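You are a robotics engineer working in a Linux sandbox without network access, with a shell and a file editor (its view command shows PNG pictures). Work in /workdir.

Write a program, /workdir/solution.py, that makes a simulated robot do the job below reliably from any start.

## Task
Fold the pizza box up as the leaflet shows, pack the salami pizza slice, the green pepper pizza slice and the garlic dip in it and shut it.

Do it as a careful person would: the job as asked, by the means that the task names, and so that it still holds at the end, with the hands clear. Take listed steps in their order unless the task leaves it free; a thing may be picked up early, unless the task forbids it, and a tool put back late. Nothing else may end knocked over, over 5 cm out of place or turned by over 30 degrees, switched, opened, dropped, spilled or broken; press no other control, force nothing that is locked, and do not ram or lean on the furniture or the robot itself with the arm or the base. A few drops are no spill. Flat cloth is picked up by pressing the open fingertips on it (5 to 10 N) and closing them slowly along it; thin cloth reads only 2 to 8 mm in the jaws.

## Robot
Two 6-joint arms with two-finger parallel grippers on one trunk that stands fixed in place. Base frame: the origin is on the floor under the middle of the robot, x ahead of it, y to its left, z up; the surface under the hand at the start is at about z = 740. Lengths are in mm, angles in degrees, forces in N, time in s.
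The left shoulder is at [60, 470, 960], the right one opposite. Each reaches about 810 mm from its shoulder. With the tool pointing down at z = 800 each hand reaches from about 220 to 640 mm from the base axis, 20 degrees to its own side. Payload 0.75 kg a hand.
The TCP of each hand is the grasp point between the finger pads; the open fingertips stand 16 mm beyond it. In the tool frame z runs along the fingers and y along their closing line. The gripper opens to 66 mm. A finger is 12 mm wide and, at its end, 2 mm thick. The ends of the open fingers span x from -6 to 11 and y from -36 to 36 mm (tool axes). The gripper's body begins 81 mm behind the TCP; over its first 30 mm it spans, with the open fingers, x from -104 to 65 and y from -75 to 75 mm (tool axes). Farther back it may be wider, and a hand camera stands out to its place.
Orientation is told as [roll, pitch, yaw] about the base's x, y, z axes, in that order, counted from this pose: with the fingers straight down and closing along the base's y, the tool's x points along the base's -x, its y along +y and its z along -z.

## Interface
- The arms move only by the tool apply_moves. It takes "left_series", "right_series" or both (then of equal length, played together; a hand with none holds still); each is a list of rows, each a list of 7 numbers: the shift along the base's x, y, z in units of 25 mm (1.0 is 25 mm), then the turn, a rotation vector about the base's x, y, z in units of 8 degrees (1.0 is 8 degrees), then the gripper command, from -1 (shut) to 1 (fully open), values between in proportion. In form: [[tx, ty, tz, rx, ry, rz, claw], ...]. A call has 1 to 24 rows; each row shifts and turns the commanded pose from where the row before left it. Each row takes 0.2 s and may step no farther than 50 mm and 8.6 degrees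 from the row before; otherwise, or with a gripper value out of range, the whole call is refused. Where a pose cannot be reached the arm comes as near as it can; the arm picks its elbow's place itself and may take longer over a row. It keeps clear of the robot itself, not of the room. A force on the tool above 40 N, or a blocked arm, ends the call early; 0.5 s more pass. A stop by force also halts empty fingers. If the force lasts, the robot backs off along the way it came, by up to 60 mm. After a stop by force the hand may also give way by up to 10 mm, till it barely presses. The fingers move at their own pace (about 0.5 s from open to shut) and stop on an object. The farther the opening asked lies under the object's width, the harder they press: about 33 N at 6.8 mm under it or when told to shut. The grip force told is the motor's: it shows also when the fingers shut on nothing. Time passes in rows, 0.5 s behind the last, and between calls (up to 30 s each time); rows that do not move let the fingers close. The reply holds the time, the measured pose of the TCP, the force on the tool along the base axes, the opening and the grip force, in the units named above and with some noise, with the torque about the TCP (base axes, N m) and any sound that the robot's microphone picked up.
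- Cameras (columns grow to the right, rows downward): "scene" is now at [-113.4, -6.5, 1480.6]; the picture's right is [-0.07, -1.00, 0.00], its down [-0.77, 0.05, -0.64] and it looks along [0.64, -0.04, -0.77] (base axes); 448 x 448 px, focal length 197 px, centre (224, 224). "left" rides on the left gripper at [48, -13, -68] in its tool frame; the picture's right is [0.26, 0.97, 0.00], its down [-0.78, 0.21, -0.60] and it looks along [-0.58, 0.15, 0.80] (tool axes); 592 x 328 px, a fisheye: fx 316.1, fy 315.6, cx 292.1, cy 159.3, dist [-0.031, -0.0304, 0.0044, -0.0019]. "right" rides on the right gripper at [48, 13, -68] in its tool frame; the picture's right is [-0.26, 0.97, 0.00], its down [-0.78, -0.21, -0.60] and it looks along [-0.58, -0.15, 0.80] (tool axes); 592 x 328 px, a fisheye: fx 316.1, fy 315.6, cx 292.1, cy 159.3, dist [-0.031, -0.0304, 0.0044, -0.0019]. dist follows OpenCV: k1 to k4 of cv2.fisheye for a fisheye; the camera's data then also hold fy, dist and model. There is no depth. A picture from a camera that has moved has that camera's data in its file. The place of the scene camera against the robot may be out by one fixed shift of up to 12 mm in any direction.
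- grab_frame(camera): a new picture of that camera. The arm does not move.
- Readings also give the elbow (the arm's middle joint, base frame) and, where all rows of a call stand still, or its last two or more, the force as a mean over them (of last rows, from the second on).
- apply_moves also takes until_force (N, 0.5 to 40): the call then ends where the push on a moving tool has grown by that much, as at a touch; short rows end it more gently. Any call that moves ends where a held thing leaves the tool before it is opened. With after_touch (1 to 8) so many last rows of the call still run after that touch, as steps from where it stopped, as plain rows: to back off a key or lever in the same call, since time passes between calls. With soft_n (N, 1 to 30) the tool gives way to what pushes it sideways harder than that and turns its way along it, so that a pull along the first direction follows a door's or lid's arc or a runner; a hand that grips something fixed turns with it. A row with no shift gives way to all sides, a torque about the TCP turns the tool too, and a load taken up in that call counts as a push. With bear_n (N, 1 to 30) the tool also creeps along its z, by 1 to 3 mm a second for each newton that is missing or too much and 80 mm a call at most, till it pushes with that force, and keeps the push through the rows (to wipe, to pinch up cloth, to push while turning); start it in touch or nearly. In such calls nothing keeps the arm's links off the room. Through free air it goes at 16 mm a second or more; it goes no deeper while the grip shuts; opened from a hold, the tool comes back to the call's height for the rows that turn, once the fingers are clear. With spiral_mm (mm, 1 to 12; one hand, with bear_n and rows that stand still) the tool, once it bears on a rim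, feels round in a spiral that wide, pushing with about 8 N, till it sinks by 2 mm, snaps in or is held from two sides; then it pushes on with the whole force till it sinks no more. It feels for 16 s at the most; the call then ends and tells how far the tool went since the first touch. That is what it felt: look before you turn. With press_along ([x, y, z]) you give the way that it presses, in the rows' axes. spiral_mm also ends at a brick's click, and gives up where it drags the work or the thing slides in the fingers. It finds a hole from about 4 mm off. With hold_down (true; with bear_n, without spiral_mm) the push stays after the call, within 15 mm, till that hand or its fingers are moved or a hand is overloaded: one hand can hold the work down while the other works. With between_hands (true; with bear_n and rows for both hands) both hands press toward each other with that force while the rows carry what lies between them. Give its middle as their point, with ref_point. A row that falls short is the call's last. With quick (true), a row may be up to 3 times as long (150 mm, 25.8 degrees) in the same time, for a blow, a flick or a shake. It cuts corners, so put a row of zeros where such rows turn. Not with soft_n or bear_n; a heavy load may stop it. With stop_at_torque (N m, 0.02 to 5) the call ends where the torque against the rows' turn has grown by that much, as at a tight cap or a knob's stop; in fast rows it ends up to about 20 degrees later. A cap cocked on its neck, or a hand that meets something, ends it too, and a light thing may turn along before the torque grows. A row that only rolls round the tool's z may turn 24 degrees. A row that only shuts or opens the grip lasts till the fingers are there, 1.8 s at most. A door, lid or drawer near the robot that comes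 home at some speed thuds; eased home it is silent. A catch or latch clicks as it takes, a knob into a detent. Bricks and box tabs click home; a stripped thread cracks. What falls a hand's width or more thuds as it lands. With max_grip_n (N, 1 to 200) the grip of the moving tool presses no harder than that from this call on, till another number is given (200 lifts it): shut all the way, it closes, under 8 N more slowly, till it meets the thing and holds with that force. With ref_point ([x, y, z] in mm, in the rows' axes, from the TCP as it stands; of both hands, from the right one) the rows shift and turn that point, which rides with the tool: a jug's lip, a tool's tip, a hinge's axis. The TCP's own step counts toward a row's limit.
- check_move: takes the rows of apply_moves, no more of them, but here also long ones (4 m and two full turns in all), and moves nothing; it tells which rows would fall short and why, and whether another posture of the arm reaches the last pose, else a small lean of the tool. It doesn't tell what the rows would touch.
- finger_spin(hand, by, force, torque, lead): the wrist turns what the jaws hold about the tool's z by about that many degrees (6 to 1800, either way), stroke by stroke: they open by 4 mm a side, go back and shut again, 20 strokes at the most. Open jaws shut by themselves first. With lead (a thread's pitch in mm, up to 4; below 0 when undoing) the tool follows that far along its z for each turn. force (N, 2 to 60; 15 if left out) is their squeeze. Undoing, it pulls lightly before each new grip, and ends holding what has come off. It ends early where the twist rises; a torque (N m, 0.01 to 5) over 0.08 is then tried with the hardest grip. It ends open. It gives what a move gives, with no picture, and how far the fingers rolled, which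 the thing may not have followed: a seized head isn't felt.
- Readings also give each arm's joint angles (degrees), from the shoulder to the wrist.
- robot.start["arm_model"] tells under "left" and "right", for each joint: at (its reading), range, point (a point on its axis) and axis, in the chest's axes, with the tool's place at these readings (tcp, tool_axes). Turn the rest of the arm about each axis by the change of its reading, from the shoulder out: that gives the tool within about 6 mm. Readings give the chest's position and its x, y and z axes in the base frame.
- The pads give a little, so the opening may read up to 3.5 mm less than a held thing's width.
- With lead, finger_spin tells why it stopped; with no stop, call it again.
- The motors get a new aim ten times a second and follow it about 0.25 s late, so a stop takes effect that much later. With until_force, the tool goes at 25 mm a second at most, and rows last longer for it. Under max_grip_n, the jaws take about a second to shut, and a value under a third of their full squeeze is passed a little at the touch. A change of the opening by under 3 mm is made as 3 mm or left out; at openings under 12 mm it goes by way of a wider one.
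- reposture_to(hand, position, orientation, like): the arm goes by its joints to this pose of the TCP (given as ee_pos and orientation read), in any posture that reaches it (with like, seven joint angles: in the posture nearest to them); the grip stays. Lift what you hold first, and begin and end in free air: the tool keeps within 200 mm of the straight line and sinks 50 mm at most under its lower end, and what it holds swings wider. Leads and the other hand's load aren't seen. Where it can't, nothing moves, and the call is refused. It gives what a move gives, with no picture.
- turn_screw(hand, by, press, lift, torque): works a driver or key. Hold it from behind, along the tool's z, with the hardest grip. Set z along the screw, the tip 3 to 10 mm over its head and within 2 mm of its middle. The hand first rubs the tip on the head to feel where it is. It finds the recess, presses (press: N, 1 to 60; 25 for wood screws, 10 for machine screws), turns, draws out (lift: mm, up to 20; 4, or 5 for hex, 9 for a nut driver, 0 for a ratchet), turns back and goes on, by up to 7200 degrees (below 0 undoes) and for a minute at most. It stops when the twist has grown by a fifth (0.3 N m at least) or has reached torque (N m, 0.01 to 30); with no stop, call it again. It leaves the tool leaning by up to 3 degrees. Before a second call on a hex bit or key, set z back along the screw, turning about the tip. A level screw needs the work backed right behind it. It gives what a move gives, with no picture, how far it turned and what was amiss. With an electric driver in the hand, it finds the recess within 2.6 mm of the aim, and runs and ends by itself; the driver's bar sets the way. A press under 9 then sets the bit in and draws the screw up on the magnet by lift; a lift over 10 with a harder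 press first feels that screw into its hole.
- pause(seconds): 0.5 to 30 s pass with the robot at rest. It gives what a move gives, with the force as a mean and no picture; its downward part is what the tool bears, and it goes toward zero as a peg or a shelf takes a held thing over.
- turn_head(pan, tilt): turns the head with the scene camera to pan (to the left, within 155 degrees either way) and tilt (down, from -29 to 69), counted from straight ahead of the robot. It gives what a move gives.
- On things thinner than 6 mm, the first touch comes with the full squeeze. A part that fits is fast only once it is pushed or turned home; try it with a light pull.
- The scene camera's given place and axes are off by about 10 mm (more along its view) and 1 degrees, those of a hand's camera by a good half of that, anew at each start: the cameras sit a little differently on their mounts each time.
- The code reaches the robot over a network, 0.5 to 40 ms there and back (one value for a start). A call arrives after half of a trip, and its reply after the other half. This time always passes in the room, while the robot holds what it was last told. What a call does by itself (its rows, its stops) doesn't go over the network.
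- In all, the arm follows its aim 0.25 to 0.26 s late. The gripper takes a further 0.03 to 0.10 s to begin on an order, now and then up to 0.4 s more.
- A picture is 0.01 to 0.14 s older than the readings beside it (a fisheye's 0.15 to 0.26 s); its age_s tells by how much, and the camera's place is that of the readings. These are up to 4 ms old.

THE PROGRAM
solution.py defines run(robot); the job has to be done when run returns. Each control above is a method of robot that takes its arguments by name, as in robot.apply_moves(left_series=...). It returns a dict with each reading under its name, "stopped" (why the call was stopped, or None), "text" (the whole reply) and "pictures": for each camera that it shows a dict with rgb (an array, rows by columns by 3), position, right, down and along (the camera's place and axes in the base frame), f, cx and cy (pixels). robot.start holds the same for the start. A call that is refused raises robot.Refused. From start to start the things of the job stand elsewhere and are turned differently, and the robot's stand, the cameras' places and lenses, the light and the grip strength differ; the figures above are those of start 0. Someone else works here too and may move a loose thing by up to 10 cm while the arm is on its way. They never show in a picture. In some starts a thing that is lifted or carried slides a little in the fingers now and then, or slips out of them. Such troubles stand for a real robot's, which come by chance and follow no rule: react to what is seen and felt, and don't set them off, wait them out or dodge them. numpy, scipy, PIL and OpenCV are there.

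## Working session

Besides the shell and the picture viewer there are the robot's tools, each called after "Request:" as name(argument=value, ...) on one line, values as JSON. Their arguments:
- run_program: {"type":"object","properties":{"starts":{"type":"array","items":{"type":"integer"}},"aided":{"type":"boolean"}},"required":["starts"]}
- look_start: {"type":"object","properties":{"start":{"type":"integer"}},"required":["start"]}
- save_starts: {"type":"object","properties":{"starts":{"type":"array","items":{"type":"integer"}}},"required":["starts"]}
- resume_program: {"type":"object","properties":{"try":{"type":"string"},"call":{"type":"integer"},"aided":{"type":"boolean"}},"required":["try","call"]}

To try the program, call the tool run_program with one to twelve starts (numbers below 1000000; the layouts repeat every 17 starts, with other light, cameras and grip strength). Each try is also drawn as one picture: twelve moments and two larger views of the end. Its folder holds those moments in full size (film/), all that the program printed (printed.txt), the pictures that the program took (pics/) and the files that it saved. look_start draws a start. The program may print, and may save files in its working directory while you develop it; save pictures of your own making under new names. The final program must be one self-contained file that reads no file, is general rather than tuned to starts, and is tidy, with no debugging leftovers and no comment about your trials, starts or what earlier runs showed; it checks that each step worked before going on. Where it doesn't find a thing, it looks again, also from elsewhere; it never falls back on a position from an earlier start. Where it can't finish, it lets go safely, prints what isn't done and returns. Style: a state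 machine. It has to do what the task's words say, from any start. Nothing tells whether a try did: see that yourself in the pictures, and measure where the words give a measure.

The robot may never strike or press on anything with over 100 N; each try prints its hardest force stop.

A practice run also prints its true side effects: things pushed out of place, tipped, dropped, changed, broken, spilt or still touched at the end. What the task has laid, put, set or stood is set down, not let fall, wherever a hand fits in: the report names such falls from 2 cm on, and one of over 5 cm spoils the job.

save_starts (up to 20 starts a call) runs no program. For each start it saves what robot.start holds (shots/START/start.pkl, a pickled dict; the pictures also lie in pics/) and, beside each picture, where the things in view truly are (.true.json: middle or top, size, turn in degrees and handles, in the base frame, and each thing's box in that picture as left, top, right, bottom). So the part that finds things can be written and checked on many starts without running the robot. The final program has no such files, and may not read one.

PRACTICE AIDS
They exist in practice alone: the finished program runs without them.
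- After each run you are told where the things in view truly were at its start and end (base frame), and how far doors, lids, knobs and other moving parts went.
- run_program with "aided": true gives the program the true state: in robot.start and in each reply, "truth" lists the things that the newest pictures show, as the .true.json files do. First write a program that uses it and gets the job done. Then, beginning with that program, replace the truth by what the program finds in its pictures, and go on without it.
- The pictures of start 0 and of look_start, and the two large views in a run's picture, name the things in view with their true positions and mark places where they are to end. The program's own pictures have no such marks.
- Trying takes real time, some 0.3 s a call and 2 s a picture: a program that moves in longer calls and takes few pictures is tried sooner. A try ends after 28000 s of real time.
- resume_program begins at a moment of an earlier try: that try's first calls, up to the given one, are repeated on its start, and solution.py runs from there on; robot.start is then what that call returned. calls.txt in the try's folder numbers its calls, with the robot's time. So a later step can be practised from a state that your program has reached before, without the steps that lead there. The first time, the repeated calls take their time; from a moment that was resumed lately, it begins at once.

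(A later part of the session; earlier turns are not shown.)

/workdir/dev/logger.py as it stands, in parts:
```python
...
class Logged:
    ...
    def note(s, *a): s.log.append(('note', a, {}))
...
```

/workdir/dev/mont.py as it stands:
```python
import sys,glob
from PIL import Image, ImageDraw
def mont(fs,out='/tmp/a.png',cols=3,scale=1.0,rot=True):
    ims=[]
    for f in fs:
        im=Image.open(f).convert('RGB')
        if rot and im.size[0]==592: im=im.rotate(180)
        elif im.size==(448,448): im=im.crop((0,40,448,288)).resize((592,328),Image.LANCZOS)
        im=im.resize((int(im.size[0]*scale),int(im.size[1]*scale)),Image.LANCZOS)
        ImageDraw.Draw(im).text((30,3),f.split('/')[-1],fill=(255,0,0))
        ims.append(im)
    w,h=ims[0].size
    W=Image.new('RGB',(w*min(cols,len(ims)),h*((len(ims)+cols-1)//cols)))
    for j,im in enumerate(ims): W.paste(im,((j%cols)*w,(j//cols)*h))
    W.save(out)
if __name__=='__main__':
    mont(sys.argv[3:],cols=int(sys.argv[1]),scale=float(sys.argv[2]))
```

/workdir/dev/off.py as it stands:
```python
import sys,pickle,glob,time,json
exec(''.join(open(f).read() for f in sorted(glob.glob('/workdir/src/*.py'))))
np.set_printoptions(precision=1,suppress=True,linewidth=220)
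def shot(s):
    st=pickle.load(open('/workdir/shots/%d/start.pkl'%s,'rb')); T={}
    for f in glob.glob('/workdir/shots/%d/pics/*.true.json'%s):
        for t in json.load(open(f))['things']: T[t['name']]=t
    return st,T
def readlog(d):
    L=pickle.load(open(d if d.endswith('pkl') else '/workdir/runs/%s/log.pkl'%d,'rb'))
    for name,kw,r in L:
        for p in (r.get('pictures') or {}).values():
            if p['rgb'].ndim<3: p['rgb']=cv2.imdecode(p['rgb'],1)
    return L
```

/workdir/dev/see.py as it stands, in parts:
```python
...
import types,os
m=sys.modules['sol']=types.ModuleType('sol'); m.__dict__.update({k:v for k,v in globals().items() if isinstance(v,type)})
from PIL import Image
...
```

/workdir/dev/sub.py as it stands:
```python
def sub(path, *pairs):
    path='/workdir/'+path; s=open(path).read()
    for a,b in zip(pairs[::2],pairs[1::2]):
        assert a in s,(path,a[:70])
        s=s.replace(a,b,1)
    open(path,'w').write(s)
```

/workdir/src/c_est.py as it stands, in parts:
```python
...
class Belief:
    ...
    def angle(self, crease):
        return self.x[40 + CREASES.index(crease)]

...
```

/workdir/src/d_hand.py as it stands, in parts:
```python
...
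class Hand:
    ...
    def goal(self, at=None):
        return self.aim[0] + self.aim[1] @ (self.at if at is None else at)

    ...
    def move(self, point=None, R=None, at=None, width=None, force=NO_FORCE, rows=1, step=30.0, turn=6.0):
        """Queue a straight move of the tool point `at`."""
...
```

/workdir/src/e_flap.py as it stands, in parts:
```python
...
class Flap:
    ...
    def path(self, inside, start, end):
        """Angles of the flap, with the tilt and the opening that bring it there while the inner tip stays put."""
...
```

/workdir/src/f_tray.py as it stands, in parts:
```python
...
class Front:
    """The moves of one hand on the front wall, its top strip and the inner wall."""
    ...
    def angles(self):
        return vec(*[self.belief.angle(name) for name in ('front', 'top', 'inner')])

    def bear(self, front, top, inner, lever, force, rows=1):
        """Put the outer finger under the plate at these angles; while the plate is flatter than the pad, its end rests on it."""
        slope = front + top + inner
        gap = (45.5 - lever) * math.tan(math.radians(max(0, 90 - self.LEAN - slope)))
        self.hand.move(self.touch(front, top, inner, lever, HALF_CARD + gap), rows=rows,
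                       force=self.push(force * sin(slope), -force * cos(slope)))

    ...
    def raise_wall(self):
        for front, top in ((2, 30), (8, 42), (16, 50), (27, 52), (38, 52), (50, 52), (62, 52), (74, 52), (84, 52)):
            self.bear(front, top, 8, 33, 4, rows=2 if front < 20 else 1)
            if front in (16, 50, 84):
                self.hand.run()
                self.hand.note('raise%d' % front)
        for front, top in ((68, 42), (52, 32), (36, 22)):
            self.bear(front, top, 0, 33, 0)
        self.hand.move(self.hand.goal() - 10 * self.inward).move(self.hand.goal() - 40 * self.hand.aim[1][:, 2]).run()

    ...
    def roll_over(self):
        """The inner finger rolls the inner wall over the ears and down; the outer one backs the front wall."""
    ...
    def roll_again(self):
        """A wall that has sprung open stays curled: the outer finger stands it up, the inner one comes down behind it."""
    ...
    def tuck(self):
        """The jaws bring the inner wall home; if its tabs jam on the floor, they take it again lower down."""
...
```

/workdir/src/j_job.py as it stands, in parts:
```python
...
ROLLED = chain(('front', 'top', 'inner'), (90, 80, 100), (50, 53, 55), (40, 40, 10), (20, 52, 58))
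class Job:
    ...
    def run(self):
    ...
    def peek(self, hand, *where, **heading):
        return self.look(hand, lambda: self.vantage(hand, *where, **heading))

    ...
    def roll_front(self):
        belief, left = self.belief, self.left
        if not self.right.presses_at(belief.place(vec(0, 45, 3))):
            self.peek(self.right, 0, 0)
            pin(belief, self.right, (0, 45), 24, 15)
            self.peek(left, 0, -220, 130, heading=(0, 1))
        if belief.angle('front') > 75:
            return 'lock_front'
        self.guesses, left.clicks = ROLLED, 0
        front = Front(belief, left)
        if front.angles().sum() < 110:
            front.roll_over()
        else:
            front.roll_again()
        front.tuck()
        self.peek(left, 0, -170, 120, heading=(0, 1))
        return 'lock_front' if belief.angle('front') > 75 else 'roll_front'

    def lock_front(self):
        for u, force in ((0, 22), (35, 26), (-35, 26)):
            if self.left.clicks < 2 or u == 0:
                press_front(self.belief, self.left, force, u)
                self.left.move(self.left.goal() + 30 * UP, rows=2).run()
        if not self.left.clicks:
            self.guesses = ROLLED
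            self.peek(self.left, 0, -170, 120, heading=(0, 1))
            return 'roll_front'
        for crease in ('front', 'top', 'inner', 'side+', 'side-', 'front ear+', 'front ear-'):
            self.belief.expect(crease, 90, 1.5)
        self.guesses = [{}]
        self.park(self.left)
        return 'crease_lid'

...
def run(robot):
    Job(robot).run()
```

```bash
cd /workdir && cat src/e_flap.py
```

```text
# ---------------------------------------------------------------- folding a flap whose parent lies on the table

CARD_GRIP = 24
EDGE_GRIP = 16
MOST_TILT = 42
PIN_FORCE = 24


def fingertip(width, side):
    return vec(2.6, side * width / 2, 16)


class Flap:
    """The moves of one hand on one flap. Places are given outward from the crease and up from the table."""

    SHAPES = {'side+': ((86.5, 0), 49), 'side-': ((-86.5, 0), 49),
              'wing+': ((82, 240), 40), 'wing-': ((-82, 240), 40), 'flap': ((0, 313.6), 40)}

    def __init__(self, belief, hand, name):
        self.belief, self.hand, self.name = belief, hand, name
        self.lever = 23
        self.out = vec(*PANELS[name][2], 0)
        self.axis = np.cross(self.out, UP)
        middle, self.length = self.SHAPES[name]
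        self.middle = vec(*middle, 0)
        camera = self.axis * (1 if belief.direction(self.axis) @ hand.homeward(self.place(0, 0)) > 0 else -1)
        self.upright = np.column_stack([camera, np.cross(camera, UP), -UP])
        self.outer = float(np.sign(self.upright[:, 1] @ self.out))

    def angle(self):
        return self.belief.angle(self.name)

    def place(self, out, up):
        return self.belief.place(self.middle + self.out * out + UP * up)

    def along(self, angle, distance, off=0.0):
        """A point of the flap at this angle; `off` is counted toward its outer face."""
        return self.place(distance * cos(angle) + off * sin(angle), HALF_CARD + distance * sin(angle) - off * cos(angle))

    def tilted(self, inward):
        return self.belief.direction(rot(self.axis * inward) @ self.upright)

    def push(self, down, inward=0.0):
        return -down * UP - inward * self.belief.direction(self.out)

    def edge(self, angle):
        return vec(self.length * cos(angle) + HALF_CARD * sin(angle),
                   HALF_CARD + self.length * sin(angle) - HALF_CARD * cos(angle))

    def hover(self, out=15):
        return self.place(out, 80), self.tilted(0)

    def ease(self):
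        return self.hand.ease([(self.place(-70, 10), self.tilted(-4)), self.hover(), (self.place(self.length - 26, 3), self.tilted(-6))]
                              + [(self.place(out, tilt / 2), self.tilted(tilt))
                                 for out, tilt in ((15, 12), (10, 22), (5, 30), (0, 36), (0, MOST_TILT), (-25, MOST_TILT))])

    def crack(self):
        """The outer finger bears on the flat flap's edge and rolls it up round the inner fingertip."""
        hand, length, width = self.hand, self.length, 65
        outer, inside = fingertip(width, self.outer), width - length
        hand.move(self.place(length + 6, 7), self.tilted(-6), at=outer, width=width).settle()
        hand.move(self.place(length + 5, 0), force=self.push(2), rows=2)
        for down in (2, -4, -10):
            hand.move(self.place(length, 0), force=self.push(down, 9), rows=3).run()
            self.note('edge')
            gap = (hand.point() - hand.goal()) @ self.belief.direction(self.out)
            if gap < 2:
                break
        slid = min(gap, 0)
        self.middle = self.middle + slid * self.out
        hand.move(self.place(length, 0), self.tilted(-4), force=self.push(10, 8))
        hand.move(R=self.tilted(-2.6), force=self.push(22, 8), rows=2).run()
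        self.note('pinch')
        for angle in (4, 8, 13, 19, 26, 33, 40, 46, 52, 58, 64, 70):
            span = self.edge(angle) + vec(inside, -3)
            tilt = bearing(span)
            if tilt < MOST_TILT + 2:
                hand.move(self.place(-inside, 3), self.tilted(tilt), at=fingertip(norm(span), -self.outer),
                          width=norm(span) - 10, force=self.push(PIN_FORCE, np.interp(angle, (26, 46), (12, 6))))
                if angle == 4:
                    hand.attempt(max_grip_n=EDGE_GRIP)
                    self.note('t%.0f' % tilt)
        hand.attempt(max_grip_n=EDGE_GRIP)
        self.note('top')
        self.middle = self.middle - slid * self.out
        self.let_go(MOST_TILT)

    def let_go(self, tilt):
        hand, width = self.hand, self.hand.opening()
        pin = hand.point(fingertip(width, -self.outer))
        for k in (1, 2, 3, 4):
            wide = width + (66 - width) * k / 4
            hand.move(pin + max(0, k - 2) * 3 * UP, self.tilted(tilt * (1 - k / 4)), at=fingertip(wide, -self.outer),
                      width=wide, force=self.push(max(0, 15 - 5 * k)), turn=8)
        hand.move(hand.goal() + 55 * UP).attempt()

    def pinch_raised(self):
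        """The inner fingertip pins the card, then the outer finger closes on the flap's raised edge."""
        hand, (out, up) = self.hand, self.edge(self.angle())
        inside, clear = min(62 - out + 0.1 * up, self.length + 3), min(59 - max(out, 0), self.length + 3)
        pin, width = fingertip(66, -self.outer), inside + out - 0.1 * up
        hand.move(self.place(-clear, up + 10), self.tilted(-1), at=pin, width=66).settle()
        hand.move(self.place(-clear, 9)).move(self.place(-inside, 8)).settle()
        hand.move(self.place(-inside, 2), force=self.push(3), rows=2).move(force=self.push(3))
        hand.move(self.place(-inside, 3), force=self.push(PIN_FORCE - 2), rows=2)
        hand.move(self.place(-inside, 3), at=fingertip(width, -self.outer), width=width - (5 if up < 35 else 2),
                  force=self.push(PIN_FORCE, 4), rows=3)
        hand.run(max_grip_n=EDGE_GRIP)
        return inside

    def path(self, inside, start, end):
        """Angles of the flap, with the tilt and the opening that bring it there while the inner tip stays put."""
        first, steps = max(0.0, self.edge(start)[1] - 3), []
        for angle in np.arange(start + 1, end + 1):
            height = min(first, max(self.length - self.lever, first - 0.45 * (angle - start)))
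            span = self.edge(angle) + vec(inside, -3)
            tilt = math.degrees(math.atan2(span[1], span[0]) - math.asin(min(1, height / norm(span))))
            tilt = float(np.clip(tilt, 0, MOST_TILT))
            width = span @ vec(cos(tilt), sin(tilt)) - 0.1 * height
            if angle > 90 + tilt or (steps and steps[-1][0] > 90 + steps[-1][1]):
                span = self.edge(angle) - height * vec(cos(angle), sin(angle)) + vec(inside, -3)
                tilt, width = bearing(span), norm(span)
                if tilt > MOST_TILT or (self.edge(angle) + vec(inside, -3)) @ vec(cos(tilt), sin(tilt)) < 1:
                    break
            steps.append((angle, tilt, width))
            if tilt >= MOST_TILT and angle - tilt < 40:
                break
        return steps

    def sweep(self, end):
        """Pin the card with the inner fingertip and bend the flap with the outer finger, toward this angle."""
        hand, start = self.hand, self.angle()
        inside = self.pinch_raised()
        self.note('pinch')
        pin = self.place(-inside, 3)
        steps, last = self.path(inside, start, end), (start, 0, hand.opening())
        grip = EDGE_GRIP if start < 50 else CARD_GRIP
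        for step in steps:
            angle, tilt, width = step
            if step is steps[-1] or abs(tilt - last[1]) > 5 or last[2] - width > 3.5 or angle - last[0] > 9:
                wedged = float(np.clip((55 - angle + tilt) / 13, 0, 1))
                hand.move(pin, self.tilted(tilt), at=fingertip(width - 1, -self.outer),
                          width=max(0, width - 4 - 12 * wedged) if width > 16 else 0,
                          force=self.push(PIN_FORCE, 3 + 3 * wedged))
                last = step
                if tilt >= MOST_TILT and len(hand.queue) >= 3 and step is not steps[-1]:
                    if not hand.attempt(max_grip_n=grip) or hand.opening() > width + 3:
                        break
                    grip = CARD_GRIP
        if hand.queue:
            hand.attempt(max_grip_n=grip)
        self.note('top%.0f/%.0f/%.0f' % last)
        self.let_go(last[1])

    def press_over(self, end, hold):
        """While the other hand holds the card, the outer fingertip bends the standing flap over to this angle."""
        hand, start, lever = self.hand, self.angle(), self.length - 9
        tip = fingertip(66, self.outer)

        def lean_on(angle, force):
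            hand.move(self.along(angle, lever, HALF_CARD), force=self.push(2 - force * cos(angle), force * sin(angle)))

        clear = self.edge(start)[0] + 9
        hand.move(self.place(clear, self.length + 15), self.tilted(-4), at=tip, width=66).settle()
        hand.move(self.place(clear, lever * sin(start))).settle()
        for angle in np.linspace(start, end, int((end - start) / 7) + 2):
            force = min(6.0, (angle - start) / 9) + np.clip((angle - 130) / 3, 0, 6 if 'side' in self.name else 0)
            lean_on(angle, force)
        hand.attempt()
        self.note('over')
        for _ in range(4):
            point = self.belief.local(hand.point()) - self.middle
            short = end + 2 - math.degrees(math.atan2(point[2] - HALF_CARD, point @ self.out)) % 360
            if short < 2 or force > 18:
                break
            force += min(5.0, short / 4 + 1)
            lean_on(end, force)
            hand.move(force=hand.force).attempt()
            self.note('more')
        hand.wait(hold)
        self.note('held')
        for angle in np.linspace(end, 85, 5)[1:]:
            hand.move(self.along(angle, lever, HALF_CARD))
        hand.move(self.place(15, lever)).move(self.place(15, self.length + 25)).attempt()
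```

```bash
cd /workdir && cat dev/sub.py && python3 - <<'E'
import sys; sys.path.insert(0,'dev')
from sub import sub
sub('src/f_tray.py',
"""            self.bear(front, top, 8, 33, 4, rows=2 if front < 20 else 1)
            if front in (16, 50, 84):
                self.hand.run()
                self.hand.note('raise%d' % front)
        for front, top in ((68, 42), (52, 32), (36, 22)):
            self.bear(front, top, 0, 33, 0)
        self.hand.move(self.hand.goal() - 10 * self.inward)""",
"""            self.bear(front, top, 8, np.interp(front, (8, 38), (33, 25)), 5, rows=2 if front < 40 else 1)
        self.hand.run()
        self.hand.note('raised')
        for front, top, lever in ((68, 42, 27), (52, 32, 30), (36, 22, 33)):
            self.bear(front, top, 0, lever, 0)
        self.hand.move(self.hand.goal() - 10 * self.inward)""")
sub('src/j_job.py',
"""        if belief.angle('front') > 75:
            return 'lock_front'
        self.guesses, left.clicks = ROLLED, 0
        front = Front(belief, left)
        if front.angles().sum() < 110:
            front.roll_over()
        else:
            front.roll_again()
        front.tuck()
        self.peek(left, 0, -170, 120, heading=(0, 1))
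        return 'lock_front' if belief.angle('front') > 75 else 'roll_front'
""",
"""        if self.tabs_home() or belief.angle('front') > 75:
            return 'lock_front'
        self.guesses, front = ROLLED, Front(belief, left)
        if front.angles().sum() < 110:
            front.roll_over()
        else:
            front.roll_again()
        front.tuck()
        self.guesses = ROLLED[:1] if self.tabs_home() else ROLLED
        self.peek(left, 0, -170, 120, heading=(0, 1))
        return 'lock_front' if self.tabs_home() or belief.angle('front') > 75 else 'roll_front'

    def tabs_home(self):
        return self.left.clicks + self.right.clicks
""",
"if self.left.clicks < 2 or u == 0:","if self.tabs_home() < 2 or u == 0:",
"if not self.left.clicks:","if not self.tabs_home():")
E
sed -n '/def raise_wall/,/def straddle/p' src/f_tray.py; cat src/c_est.py
```

```text
def sub(path, *pairs):
    path='/workdir/'+path; s=open(path).read()
    for a,b in zip(pairs[::2],pairs[1::2]):
        assert a in s,(path,a[:70])
        s=s.replace(a,b,1)
    open(path,'w').write(s)
    def raise_wall(self):
        for front, top in ((2, 30), (8, 42), (16, 50), (27, 52), (38, 52), (50, 52), (62, 52), (74, 52), (84, 52)):
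            self.bear(front, top, 8, np.interp(front, (8, 38), (33, 25)), 5, rows=2 if front < 40 else 1)
        self.hand.run()
        self.hand.note('raised')
        for front, top, lever in ((68, 42, 27), (52, 32, 30), (36, 22, 33)):
            self.bear(front, top, 0, lever, 0)
        self.hand.move(self.hand.goal() - 10 * self.inward).move(self.hand.goal() - 40 * self.hand.aim[1][:, 2]).run()

    def straddle(self, top, inner, lean, down, squeeze, lever=33):
# ---------------------------------------------------------------- where the hands and the box are

TIP = vec(2.6, 0, 16)
MOUNTS = {hand: (vec(48.5, -12.6 * s, -67.6),
                 np.array([[0.256 * s, 0.967, 0], [-0.776, 0.2055 * s, -0.596], [-0.576, 0.153 * s, 0.803]]))
          for hand, s in SIDE.items()}


def finger_edges(opening):
    """Points on the fingers' silhouette, the edges' directions there, and a point inside each finger."""
    points, directions, inside = [], [], []
    for s in (1, -1):
        w = s * opening / 2
        for start, way, steps in ((vec(-2.3, w, 16), vec(-0.356, 0.1 * s, -1), np.arange(2, 40, 2.0)),
                                  (vec(7.6, w + 1.89 * s, 16), vec(0.202, 0.442 * s, -1), np.arange(2, 20, 1.0)),
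                                  (vec(-2.3, w, 16), vec(1, 0, 0), np.arange(1.5, 9, 0.7))):
            points += [start + step * way for step in steps]
            directions += [way] * len(steps)
            inside += [vec(4, w + 2 * s, 5)] * len(steps)
    return np.array(points), np.array(directions), np.array(inside)


def image_normals(view, points, directions, inside):
    at = view.project(points)
    along = unit(view.project(points + 0.1 * directions) - at)
    normals = np.c_[along[:, 1], -along[:, 0]]
    return at, normals * np.sign(((at - view.project(inside)) * normals).sum(1))[:, None]


def mount_from_fingers(hand, view, opening):
    """Place and axes of a hand's camera in the tool frame, from the dark fingers in its picture."""
    place, axes = MOUNTS[hand]
    u, _, vt = np.linalg.svd(axes)
    points, directions, inside = finger_edges(opening)

    def mounted(x):
        view.place, view.axes = place + x[:3], u @ vt @ rot(x[3:]).T
        return view

    _, normals = image_normals(mounted(np.zeros(6)), points, directions, inside)
    shifts = np.stack(np.meshgrid(*[np.arange(-16.5, 17, 1.5)] * 3), -1).reshape(-1, 3)
    at = view.project(points[None] - shifts[:, None])
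    soft = cv2.GaussianBlur(np.minimum(view.light, 130), (0, 0), 2.5)
    contrast = (sample(soft, at + 3 * normals) - sample(soft, at - 3 * normals)) * view.shows(at, 5)
    x = np.r_[shifts[contrast.mean(1).argmax()], 0, 0, 0]
    for reach in (6, 4, 2):
        at, normals = image_normals(mounted(x), points, directions, inside)
        steps = np.arange(-reach - 1, reach + 1.01, 0.25)
        line = sample(view.light, at[:, None] + normals[:, None] * steps[:, None])
        rise = line[:, 8:] - line[:, :-8]
        found = (rise.max(1) > 15) & view.shows(at, reach + 2)
        edge = at + normals * steps[4:-4][rise.argmax(1)][:, None]
        x = least_squares(lambda y: np.r_[((mounted(y).project(points) - edge) * normals).sum(1) * found,
                                          y[:3] / 10, y[3:]], x, loss='cauchy', f_scale=0.7).x
    return mounted(x).place, view.axes


class Belief:
    """A Kalman filter over the arms' joint errors, the camera mounts, the box's pose and its creases."""

    OFFSETS = {'left': slice(0, 6), 'right': slice(18, 24)}
    SLACK = {'left': slice(6, 12), 'right': slice(24, 30)}
    MOUNT = {'left': slice(12, 18), 'right': slice(30, 36)}
    POSE, ANGLES = slice(36, 40), slice(40, 54)
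    SLACK_SPREAD = vec(0.15, 0.15, 0.2, 0.35, 0.45, 0.25)

    def __init__(self):
        self.x = np.zeros(54)
        self.x[39] = TABLE
        self.cov = np.diag(np.r_[np.zeros(36), 1, 1, 1, 1.5, np.full(14, 0.1)] ** 2)
        self.mounts, self.last_joints = {}, {}
        for hand in SIDE:
            q = inverse(hand, vec(400, 200 * SIDE[hand], 800), DOWNWARD)
            J = np.array([forward(hand, q + d)[0] - forward(hand, q)[0] for d in np.eye(6)]).T
            prior = np.diag(vec(2.5, 1.5, 2, 5, 3, 5) ** -2) + J.T @ J / 7.0 ** 2
            self.cov[self.OFFSETS[hand], self.OFFSETS[hand]] = np.linalg.inv(prior)
            self.cov[self.SLACK[hand], self.SLACK[hand]] = np.diag(self.SLACK_SPREAD ** 2)
            self.cov[self.MOUNT[hand], self.MOUNT[hand]] = np.diag(vec(0.4, 0.4, 2.0, 0.5, 0.5, 0.5) ** 2)

    def joint_error(self, hand, x=None):
        x = self.x if x is None else x
        return x[self.OFFSETS[hand]] + x[self.SLACK[hand]]

    def aim_camera(self, view, hand, q, x):
        p, R = forward(hand, q + self.joint_error(hand, x))
        place, axes = self.mounts[hand]
        shift, swing = x[self.MOUNT[hand]][:3], rot(x[self.MOUNT[hand]][3:])
        place = TIP + swing @ (place - TIP) + vec(shift[0], shift[1], 0) + shift[2] * unit(place - TIP)
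        view.place, view.axes = p + R @ place, axes @ swing.T @ R.T

    def frames(self, x=None):
        x = self.x if x is None else x
        return panel_frames(x[self.POSE], x[self.ANGLES])

    def direction(self, local):
        return rot_z(self.x[38]) @ local

    def place(self, local):
        return self.x[[36, 37, 39]] + self.direction(local)

    def local(self, point):
        return (point - self.x[[36, 37, 39]]) @ rot_z(self.x[38])

    def panel(self, name, **changes):
        """Rotation and origin of a panel, with some creases at other angles than they have."""
        angles = [changes.get(crease, self.angle(crease)) for crease in CREASES]
        turns, origins = panel_frames(self.x[self.POSE], angles)
        k = list(PANELS).index(name)
        return turns[k], origins[k]

    def edge_points(self):
        turns, origins = self.frames()
        return np.einsum('nij,nj->ni', turns[EDGE_OWNERS], EDGE_POINTS) + origins[EDGE_OWNERS]

    def angle(self, crease):
        return self.x[40 + CREASES.index(crease)]

    def spread(self, crease):
        k = 40 + CREASES.index(crease)
        return math.sqrt(self.cov[k, k])

    def assume(self, index, value, spread):
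        self.x[index] = value
        self.cov[index, :] = self.cov[:, index] = 0
        self.cov[index, index] = spread ** 2

    def expect(self, crease, angle, spread):
        self.assume(40 + CREASES.index(crease), angle, spread)

    def loosen(self, mm, degrees):
        self.cov[[36, 37, 38], [36, 37, 38]] += vec(mm, mm, degrees) ** 2

    def forget_slack(self, hand, q):
        """The play in the gears settles anew as the joints turn."""
        keep = math.exp(-norm(q - self.last_joints.get(hand, q)) / 25 - 0.05)
        part = self.SLACK[hand]
        self.x[part] *= keep
        self.cov[part, :] *= keep
        self.cov[:, part] *= keep
        self.cov[part, part] += np.diag(self.SLACK_SPREAD ** 2) * (1 - keep ** 2)
        self.last_joints[hand] = q

    def silhouette(self, view, x):
        """The outline samples that should show against the table: owners, points on the panels, pixels, normals."""
        turns, origins = frames = self.frames(x)
        R = turns[EDGE_OWNERS]
        points = np.einsum('nij,nj->ni', R, EDGE_POINTS) + origins[EDGE_OWNERS]
        outward = np.einsum('nij,nj->ni', R, EDGE_NORMALS)
        at, normals = image_normals(view, points, np.cross(outward, R[:, :, 2]), points - outward)
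        face = np.sign(((view.project(points + R[:, :, 2]) - at) * normals).sum(1)) * HALF_CARD
        at = view.project(points + R[:, :, 2] * face[:, None])
        keep = view.shows(at, -60) & (unit(points - view.place) @ view.axes[2] > 0.3)
        for gap in (1.5, 5):
            rays = view.rays(at + gap * normals)
            keep &= np.isinf(card_depths(frames, view.place, rays).min(0)) & (rays[:, 2] < -0.05)
        return EDGE_OWNERS[keep], (EDGE_POINTS + UP * face[:, None])[keep], at[keep], normals[keep]

    def linearise(self, view, hand, q, x, basis):
        """The silhouette at x, and how its pixels move along each column of the basis."""
        self.aim_camera(view, hand, q, x)
        owners, local, at, normals = self.silhouette(view, x)
        motion = np.zeros((len(at), 2, basis.shape[1]))
        for k, column in enumerate(basis.T):
            y = x + 0.01 * column
            self.aim_camera(view, hand, q, y)
            turns, origins = self.frames(y)
            motion[:, :, k] = (view.project(np.einsum('nij,nj->ni', turns[owners], local) + origins[owners]) - at) * 100
        self.aim_camera(view, hand, q, x)
        return at, normals, motion

    def observe(self, view, hand, q, card, room):
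        """Fit the card's outline to a hand's picture."""
        values, vectors = np.linalg.eigh(self.cov)
        root = vectors * np.sqrt(np.maximum(values, 1e-12))
        z = self.search(view, hand, q, root, card)
        for reach in (12, 7, 4, 3):
            at, normals, motion = self.linearise(view, hand, q, self.x + root @ z, root)
            found, miss, telling = find_edges(view, card, at, normals, reach)
            J = np.einsum('ni,nik->nk', normals, motion)[found]
            step = np.zeros(len(z))
            for _ in range(6):
                weight = 0.35 / (1 + ((miss[found] - J @ step) / (reach / 3)) ** 2) / (reach / 3) ** 2
                information = np.eye(len(z)) + J.T @ (J * weight[:, None])
                step = np.linalg.solve(information, J.T @ (weight * miss[found]) - z)
            z = z + step
        agree = np.zeros(len(at), bool)
        agree[found] = abs(miss[found] - J @ step) < 1.8
        telling &= room.bare(view.on_level(at, TABLE))
        fit = Fit(self.x + root @ z, root @ np.linalg.inv(information) @ root.T, agree, telling, norm(z))
        self.aim_camera(view, hand, q, fit.x)
        return fit

    def search(self, view, hand, q, root, card):
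        """Coarse search of the whole prior for the state that puts card inside the outline and table outside."""
        random = np.random.default_rng(0)
        z, spread = np.zeros(len(root)), np.eye(len(root))
        for _ in range(4):
            at, normals, motion = self.linearise(view, hand, q, self.x + root @ z, root)
            if len(at) < 10:
                break
            at, normals, motion, start = at[::2], normals[::2], motion[::2], z
            for _ in range(3):
                steps = random.standard_normal((400, len(z))) @ spread.T + z - start
                moved = at + np.einsum('nik,mk->mni', motion, steps)
                blur = float(np.clip(np.median(((moved - at) * normals).sum(2).std(0)) / 2, 2, 14))
                soft = cv2.GaussianBlur(card, (0, 0), blur)
                score = (sample(soft, moved - blur * normals) - sample(soft, moved + blur * normals)).sum(1)
                best = steps[np.argsort(0.5 * ((steps + start) ** 2).sum(1) - score)[:40]]
                z = start + best.mean(0)
                spread = np.linalg.cholesky(0.8 * np.cov(best.T) + 0.25 * spread @ spread.T)
        return z

    def accept(self, fit):
        self.x, self.cov = fit.x, fit.cov

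    def explain(self, view, hand, q, guesses, room):
        """The best fit to a picture; where the box does not fit at its place, it is sought farther off."""
        self.forget_slack(hand, q)
        card, fits = card_mask(view) * room.backdrop(view), []
        for mm in (2, 10, 30):
            fits.append(self.best_guess(view, hand, q, card, room, guesses, mm))
            fits[-1].score -= 8 * mm
            best = max(fits, key=lambda fit: fit.score)
            if best.count >= 15 and best.share > 0.9 and best.surprise < 2.2:
                break
        return best

    def best_guess(self, view, hand, q, card, room, guesses, mm):
        """The best fit, starting from each guess in turn; a guess gives creases an angle and a spread."""
        fits = []
        for guess in guesses:
            trial = self.variant()
            trial.loosen(mm, mm / 3)
            for crease, (angle, spread) in guess.items():
                trial.expect(crease, angle, spread)
            fit = trial.observe(view, hand, q, card, room)
            fit.score += float((card * shadow(view.project, trial.frames(fit.x), card.shape)).sum()) + (0 if fits else 150)
            fits.append(fit)
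        return max(fits, key=lambda fit: fit.score)

    def variant(self, pose=None):
        """A copy, with the box at another place and yaw if these are given."""
        other = copy.copy(self)
        other.x, other.cov = self.x.copy(), self.cov.copy()
        if pose is not None:
            other.x[36:39] = pose
        return other


class Fit:
    """The outcome of laying the box's outline over one picture."""

    def __init__(self, x, cov, agree, telling, surprise):
        self.x, self.cov, self.surprise = x, cov, surprise
        self.count, doubts = int(agree.sum()), int((telling & ~agree).sum())
        self.share = self.count / max(1, self.count + doubts)
        self.score = 60 * (self.count - doubts) - 20 * surprise ** 2


def card_mask(view):
    """+1 on brown card, -1 on the green table, 0 where the picture is too dark or neither."""
    mask = np.clip((view.warmth + 0.01) / 0.05, -1, 1)
    return (mask * np.clip((view.light - 55) / 25, 0, 1)).astype(np.float32)


def shadow(project, frames, shape):
    """Which pixels of a picture the card covers."""
    image = np.zeros(shape, np.uint8)
    for k, (R, origin) in enumerate(zip(*frames)):
        for level in (-HALF_CARD, HALF_CARD):
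            pixels = project((EDGE_POINTS[EDGE_OWNERS == k] + level * UP) @ R.T + origin) - 0.5
            cv2.fillPoly(image, [np.round(pixels.clip(-2000, 2000) * 8).astype(np.int32)], 1, shift=3)
    return image


def find_edges(view, card, at, normals, reach):
    """Along each normal: whether card gives way to table, how far off, and whether the picture could tell."""
    steps = np.arange(-reach - 2, reach + 2.1, 0.5)
    line = at[:, None] + normals[:, None] * steps[:, None]
    warmth, kind = sample(view.warmth, line), sample(card, line)
    drop = warmth[:, 2:-6] - warmth[:, 6:-2]
    drop[(kind[:, :-8] < 0.2) | (kind[:, 8:] > -0.2)] = 0
    best = drop.argmax(1)
    near = np.clip(best[:, None] + np.arange(-2, 3), 0, drop.shape[1] - 1)
    weight = np.take_along_axis(drop, near, 1).clip(0) ** 2 + 1e-12
    miss = (steps[4:-4][near] * weight).sum(1) / weight.sum(1)
    seen = view.shows(at)
    return (drop.max(1) > 0.03) & seen, miss, seen & (abs(kind[:, [0, -1]]).min(1) > 0.5)
```

```bash
cd /workdir && cat src/b_box.py src/h_room.py; python3 dev/see.py 069_36:230,244 069_37:278
```

```text
# ---------------------------------------------------------------- the box

def rectangle(half_width, v0, v1):
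    return [(-half_width, v0), (half_width, v0), (half_width, v1), (-half_width, v1)]


def blank_layout():
    """Panels of the flat blank: parent, a point of the crease, the way out from it, and the outline.

    The box frame has its origin in the middle of the base, v toward the lid and u to the far side.
    """
    panels = {'base': (None, (0, 0), (0, 0), rectangle(86.5, -91.5, 91.5)),
              'front': ('base', (0, -91.5), (0, -1), rectangle(88, -140.5, -91.5)),
              'top': ('front', (0, -140.5), (0, -1), rectangle(84, -147.5, -140.5)),
              'inner': ('top', (0, -147.5), (0, -1), [(-82, -195.3), (82, -195.3), (84, -147.5), (-84, -147.5)]),
              'back': ('base', (0, 91.5), (0, 1), rectangle(88, 91.5, 140.5)),
              'lid': ('back', (0, 140.5), (0, 1), rectangle(82, 140.5, 313.6)),
              'flap': ('lid', (0, 313.6), (0, 1), [(-77, 313.6), (77, 313.6), (65, 353.6), (-65, 353.6)])}
    for s, tag in ((1, '+'), (-1, '-')):
        def mirrored(points):
            return [(s * u, v) for u, v in points][::s]
        panels['side' + tag] = ('base', (s * 86.5, 0), (s, 0),
                                mirrored([(86.5, -88.3), (135.5, -88.3), (135.5, 88.3), (86.5, 88.3)]))
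        panels['front ear' + tag] = ('side' + tag, (0, -88.3), (0, -1),
                                     mirrored([(90, -147.5), (124, -147.5), (134, -128), (134, -88.3), (90, -88.3)]))
        panels['back ear' + tag] = ('side' + tag, (0, 88.3), (0, 1),
                                    mirrored([(90, 88.3), (134, 88.3), (134, 125), (124, 143.5), (90, 143.5)]))
        panels['wing' + tag] = ('lid', (s * 82, 0), (s, 0),
                                mirrored([(82, 146), (100, 155), (113, 171), (122, 190), (122, 290), (82, 306)]))
    return panels


PANELS = blank_layout()
CREASES = [name for name in PANELS if name != 'base']
HALF_CARD = 1.5


def outline_samples(spacing=6.0):
    points, normals, owners = [], [], []
    for index, (_, _, _, outline) in enumerate(PANELS.values()):
        corners = np.array(outline, float)
        for a, b in zip(corners, np.roll(corners, -1, 0)):
            along, count = unit(b - a), int(norm(b - a) / spacing)
            for k in range(count):
                points.append(np.r_[a + (b - a) * (k + 1) / (count + 1), 0])
                normals.append([along[1], -along[0], 0])
                owners.append(index)
    points = np.array(points)
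    tabs = (points[:, 1] < -195) & (abs(abs(points[:, 0]) - 47.5) < 16.5)
    points[tabs, 1] -= 3
    return points, np.array(normals), np.array(owners)


EDGE_POINTS, EDGE_NORMALS, EDGE_OWNERS = outline_samples()


def panel_frames(pose, angles):
    """Rotation and origin that carry each panel from the flat blank to where it is."""
    frames = {'base': (rot_z(pose[2]), vec(pose[0], pose[1], pose[3] + HALF_CARD))}
    for name, angle in zip(CREASES, angles):
        parent, point, out, _ = PANELS[name]
        R, origin = frames[parent]
        fold, point = rot(vec(out[1], -out[0], 0) * angle), vec(*point, 0)
        frames[name] = (R @ fold, origin + R @ (point - fold @ point))
    return np.array([frames[n][0] for n in PANELS]), np.array([frames[n][1] for n in PANELS])


def card_depths(frames, place, rays, grow=0.0):
    """How far along each ray each panel is met; infinite where the ray misses it."""
    depths = np.full((len(PANELS), len(rays)), np.inf)
    for k, (R, origin, panel) in enumerate(zip(*frames, PANELS.values())):
        start, d = (place - origin) @ R, rays @ R
        corners = np.array(panel[3], float)
        along = unit(np.roll(corners, -1, 0) - corners)
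        normals = np.c_[along[:, 1], -along[:, 0]]
        for level in (-HALF_CARD, 0, HALF_CARD):
            t = (level - start[2]) / np.where(abs(d[:, 2]) < 1e-6, 1e-6, d[:, 2])
            at = start[:2] + d[:, :2] * t[:, None]
            hit = ((at @ normals.T - (corners * normals).sum(1)).max(1) < grow) & (t > 0)
            depths[k, hit] = np.minimum(depths[k, hit], t[hit])
    return depths




# ---------------------------------------------------------------- the table

class Room:
    """A map from the scene camera: where the table is and what stands on it."""

    CELL, CORNER, SHAPE = 5.0, vec(100, -1000), (400, 220)
    STAND = 125

    def __init__(self, view):
        self.offset = np.zeros(2)
        colour = np.dstack([self.from_above(view, view.colour[..., k]) for k in range(3)])
        tint = colour / (colour.sum(2, keepdims=True) + 1)
        green = (tint[..., 1] > tint[..., 0] + 0.05) & (tint[..., 1] > tint[..., 2] + 0.02) & (colour[..., 1] > 50)
        if green.any():
            green &= np.linalg.norm(tint - np.median(tint[green], 0), axis=2) < 0.06
        green = green.astype(np.uint8)
        _, labels, stats, _ = cv2.connectedComponentsWithStats(self.opened(green, 3))
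        patches = (labels > 0) & (stats[labels, cv2.CC_STAT_AREA] > 2000)
        if not patches.any():
            raise Trouble('the table is not in view')
        hull = cv2.convexHull(cv2.findNonZero(patches.astype(np.uint8)))
        self.top = cv2.fillConvexPoly(np.zeros(self.SHAPE, np.uint8), hull, 1)
        self.taken = self.top * (1 - green)
        self.depth = self.distances(self.top) - self.distances(1 - self.top)
        self.gaps = self.board = None

    def cells(self, points):
        return (points[..., :2] - self.offset - self.CORNER) / self.CELL

    def from_above(self, view, image):
        x, y = np.meshgrid(np.arange(self.SHAPE[1]) + 0.5, np.arange(self.SHAPE[0]) + 0.5)
        xy = np.stack([x, y], -1) * self.CELL + self.CORNER
        return sample(image, view.project(np.dstack([xy, np.full(self.SHAPE, TABLE)])))

    def distances(self, mask):
        return cv2.distanceTransform(mask, cv2.DIST_L2, 5) * self.CELL

    @staticmethod
    def opened(mask, size):
        return cv2.morphologyEx(mask, cv2.MORPH_OPEN, np.ones((size, size), np.uint8))

    def outline(self, view, belief):
        return shadow(lambda points: (view.on_level(view.project(points), TABLE)[:, :2] - self.CORNER) / self.CELL,
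                      belief.frames(), self.SHAPE)

    def find_box(self, view, belief):
        """The pose at which the card, folded as far as it is, best covers the brown on the table."""
        card = (self.from_above(view, card_mask(view)) * self.top).astype(np.float32)
        if self.gaps is not None:
            card = np.where(self.gaps > 0, card, np.minimum(card, 0))
        column, row, best = self.SHAPE[1] // 2, self.SHAPE[0] // 2, None
        for turns in (range(0, 360, 5), range(-4, 5)):
            around, matches = 0 if best is None else best[1], []
            for yaw in turns:
                shape = self.outline(view, belief.variant(np.r_[self.CORNER + self.CELL * vec(column, row), around + yaw]))
                kernel = 2.0 * shape - cv2.dilate(shape, np.ones((11, 11), np.uint8))
                x, y, width, height = cv2.boundingRect((kernel != 0).astype(np.uint8))
                score = cv2.filter2D(card, -1, kernel[y:y + height, x:x + width], anchor=(column - x, row - y),
                                     borderType=cv2.BORDER_CONSTANT) / abs(kernel).sum()
                turned = 0 if self.gaps is None else abs(wrap(around + yaw - belief.x[38]))
                matches.append((score.max() - min(turned, 60) / 1000, around + yaw, cv2.minMaxLoc(score)[3]))
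            best = max(matches)
            column, row = best[2]
        if best[0] < 0.4:
            raise Trouble('the box is not in view')
        return np.r_[self.CORNER + self.CELL * vec(column, row), wrap(best[1])]

    def mark_things(self, view, belief):
        """All on the table that is neither its top nor the box is to be kept clear of."""
        box = cv2.dilate(self.outline(view, belief), np.ones((5, 5), np.uint8))
        things = self.opened(self.taken * (1 - box), 7)
        wood = things * (self.from_above(view, view.warmth) > 0.07)
        if not wood.any():
            raise Trouble('the food is not in view')
        self.gaps = self.distances(1 - things)
        self.board = self.CORNER + self.CELL * np.median(cv2.findNonZero(wood).reshape(-1, 2), 0)

    def bare(self, points):
        """Which of these points lie on free table."""
        at = self.cells(points)
        return (sample(self.depth, at) > 15) & (sample(self.gaps, at) > 15)

    def backdrop(self, view):
        """Which pixels of a picture have free table behind them."""
        pixels = np.dstack(np.meshgrid(np.arange(2, view.width, 4.0), np.arange(2, view.height, 4.0)))
        return cv2.resize(self.bare(view.on_level(pixels, TABLE)).astype(np.float32), (view.width, view.height))

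    def inside(self, points):
        """How far the worst of these points lies inside the table's edge."""
        return sample(self.depth, self.cells(np.atleast_2d(points))).min()

    def clearance(self, points):
        """How far the worst of these points is from the things on the table and from the robot's stand."""
        at = self.cells(points).clip(1, np.array(self.SHAPE[::-1]) - 1)
        return min(sample(self.gaps, at).min(), points[:, 0].min() - self.STAND + 15)

    def slack(self, card, pose):
        """By how much the card, given as points in the box's frame, is clear of things and safe from falling."""
        return min(self.clearance(card @ rot_z(pose[2]).T + np.r_[pose[:2], 0]) - 15, self.inside(pose[:2]) - 35)

    def route(self, belief, goal):
        """Poses that take the box to a goal clear of all; a large turn is made where there is room for it."""
        start, card = belief.x[36:39].copy(), belief.local(belief.edge_points())[::3]
        turn = wrap(goal[2] - start[2])
        ways = [(0, [start, np.r_[goal[:2], start[2] + turn]])]
        if abs(turn) > 1:
            middle = (card.min(0) + card.max(0)) * vec(0, 0.5, 0)
            for x, y, angle in itertools.product(range(380, 521, 20), range(-600, -99, 25),
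                                                 (turn, turn - 360 * np.sign(turn)) if abs(turn) > 120 else (turn,)):
                arc = [np.r_[vec(x, y) - (rot_z(yaw) @ middle)[:2], yaw] for yaw in start[2] + np.linspace(0, angle, 13)]
                ways.append((norm(arc[0] - start) + norm(arc[-1][:2] - goal[:2]) + abs(angle),
                             [start] + arc + [np.r_[goal[:2], start[2] + angle]]))
        needed, best = min(10, self.slack(card, start), self.slack(card, goal)) - 3, (-math.inf, None)
        for _, stops in sorted(ways, key=lambda way: way[0]):
            if min(self.slack(card, stop) for stop in stops) > best[0]:
                way = [a + (b - a) * t for a, b in zip(stops, stops[1:])
                       for t in np.linspace(0, 1, int(max(norm((b - a)[:2]) / 22, abs(b - a)[2] / 5.5)) + 2)[1:]]
                best = max(best, (min(self.slack(card, pose) for pose in way), [start] + way), key=lambda pair: pair[0])
            if best[0] >= needed:
                break
        if best[0] < needed - 20:
            raise Trouble('there is no room to move the box')
        return best[1]Traceback (most recent call last):
  File "/workdir/dev/see.py", line 21, in <module>
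    d,c=a.split(':'); fs+=replay(d.replace('_','_start'),[int(k) for k in c.split(',')])
                          ~~~~~~^^^^^^^^^^^^^^^^^^^^^^^^^^^^^^^^^^^^^^^^^^^^^^^^^^^^^^^^
  File "/workdir/dev/see.py", line 7, in replay
    J=pickle.load(open(sorted(glob.glob('/workdir/runs/%s/ck_*.pkl'%d),key=lambda f:int(f.split('_')[-1][:-4]))[-1],'rb'))[0]
      ~~~~~~~~~~~^^^^^^^^^^^^^^^^^^^^^^^^^^^^^^^^^^^^^^^^^^^^^^^^^^^^^^^^^^^^^^^^^^^^^^^^^^^^^^^^^^^^^^^^^^^^^^^^^^^^^^^^^
AttributeError: Can't get attribute 'salami_pattern' on <module 'sol'>
```

View /tmp/a.png

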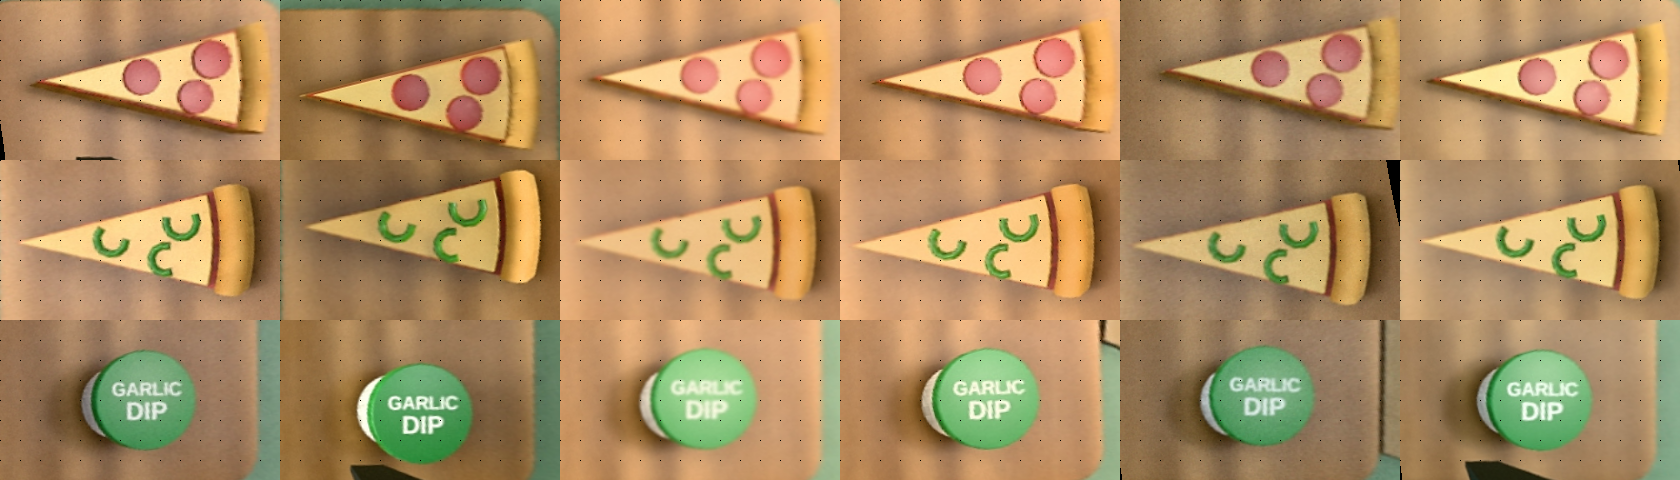

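```bash
cd /workdir && sed -i 's/if isinstance(v,type)})/if callable(v)})/' dev/see.py && python3 dev/see.py 069_36:230,244 069_37:278
```

```text
230 125 0.95 [371.5 -85.8 173.4] ([375.0, -82.0, 741.0], 173.0) {'front': 57, 'top': 53, 'inner': 55}
244 123 0.95 [372.4 -87.7 173.2] ([376.0, -84.0, 741.0], 173.0) {'front': 58, 'top': 53, 'inner': 55}
278 109 0.96 [372.1 -88.2 173.9] ([368.0, -84.0, 741.0], 173.0) {'front': 86, 'top': 80, 'inner': 100}
```

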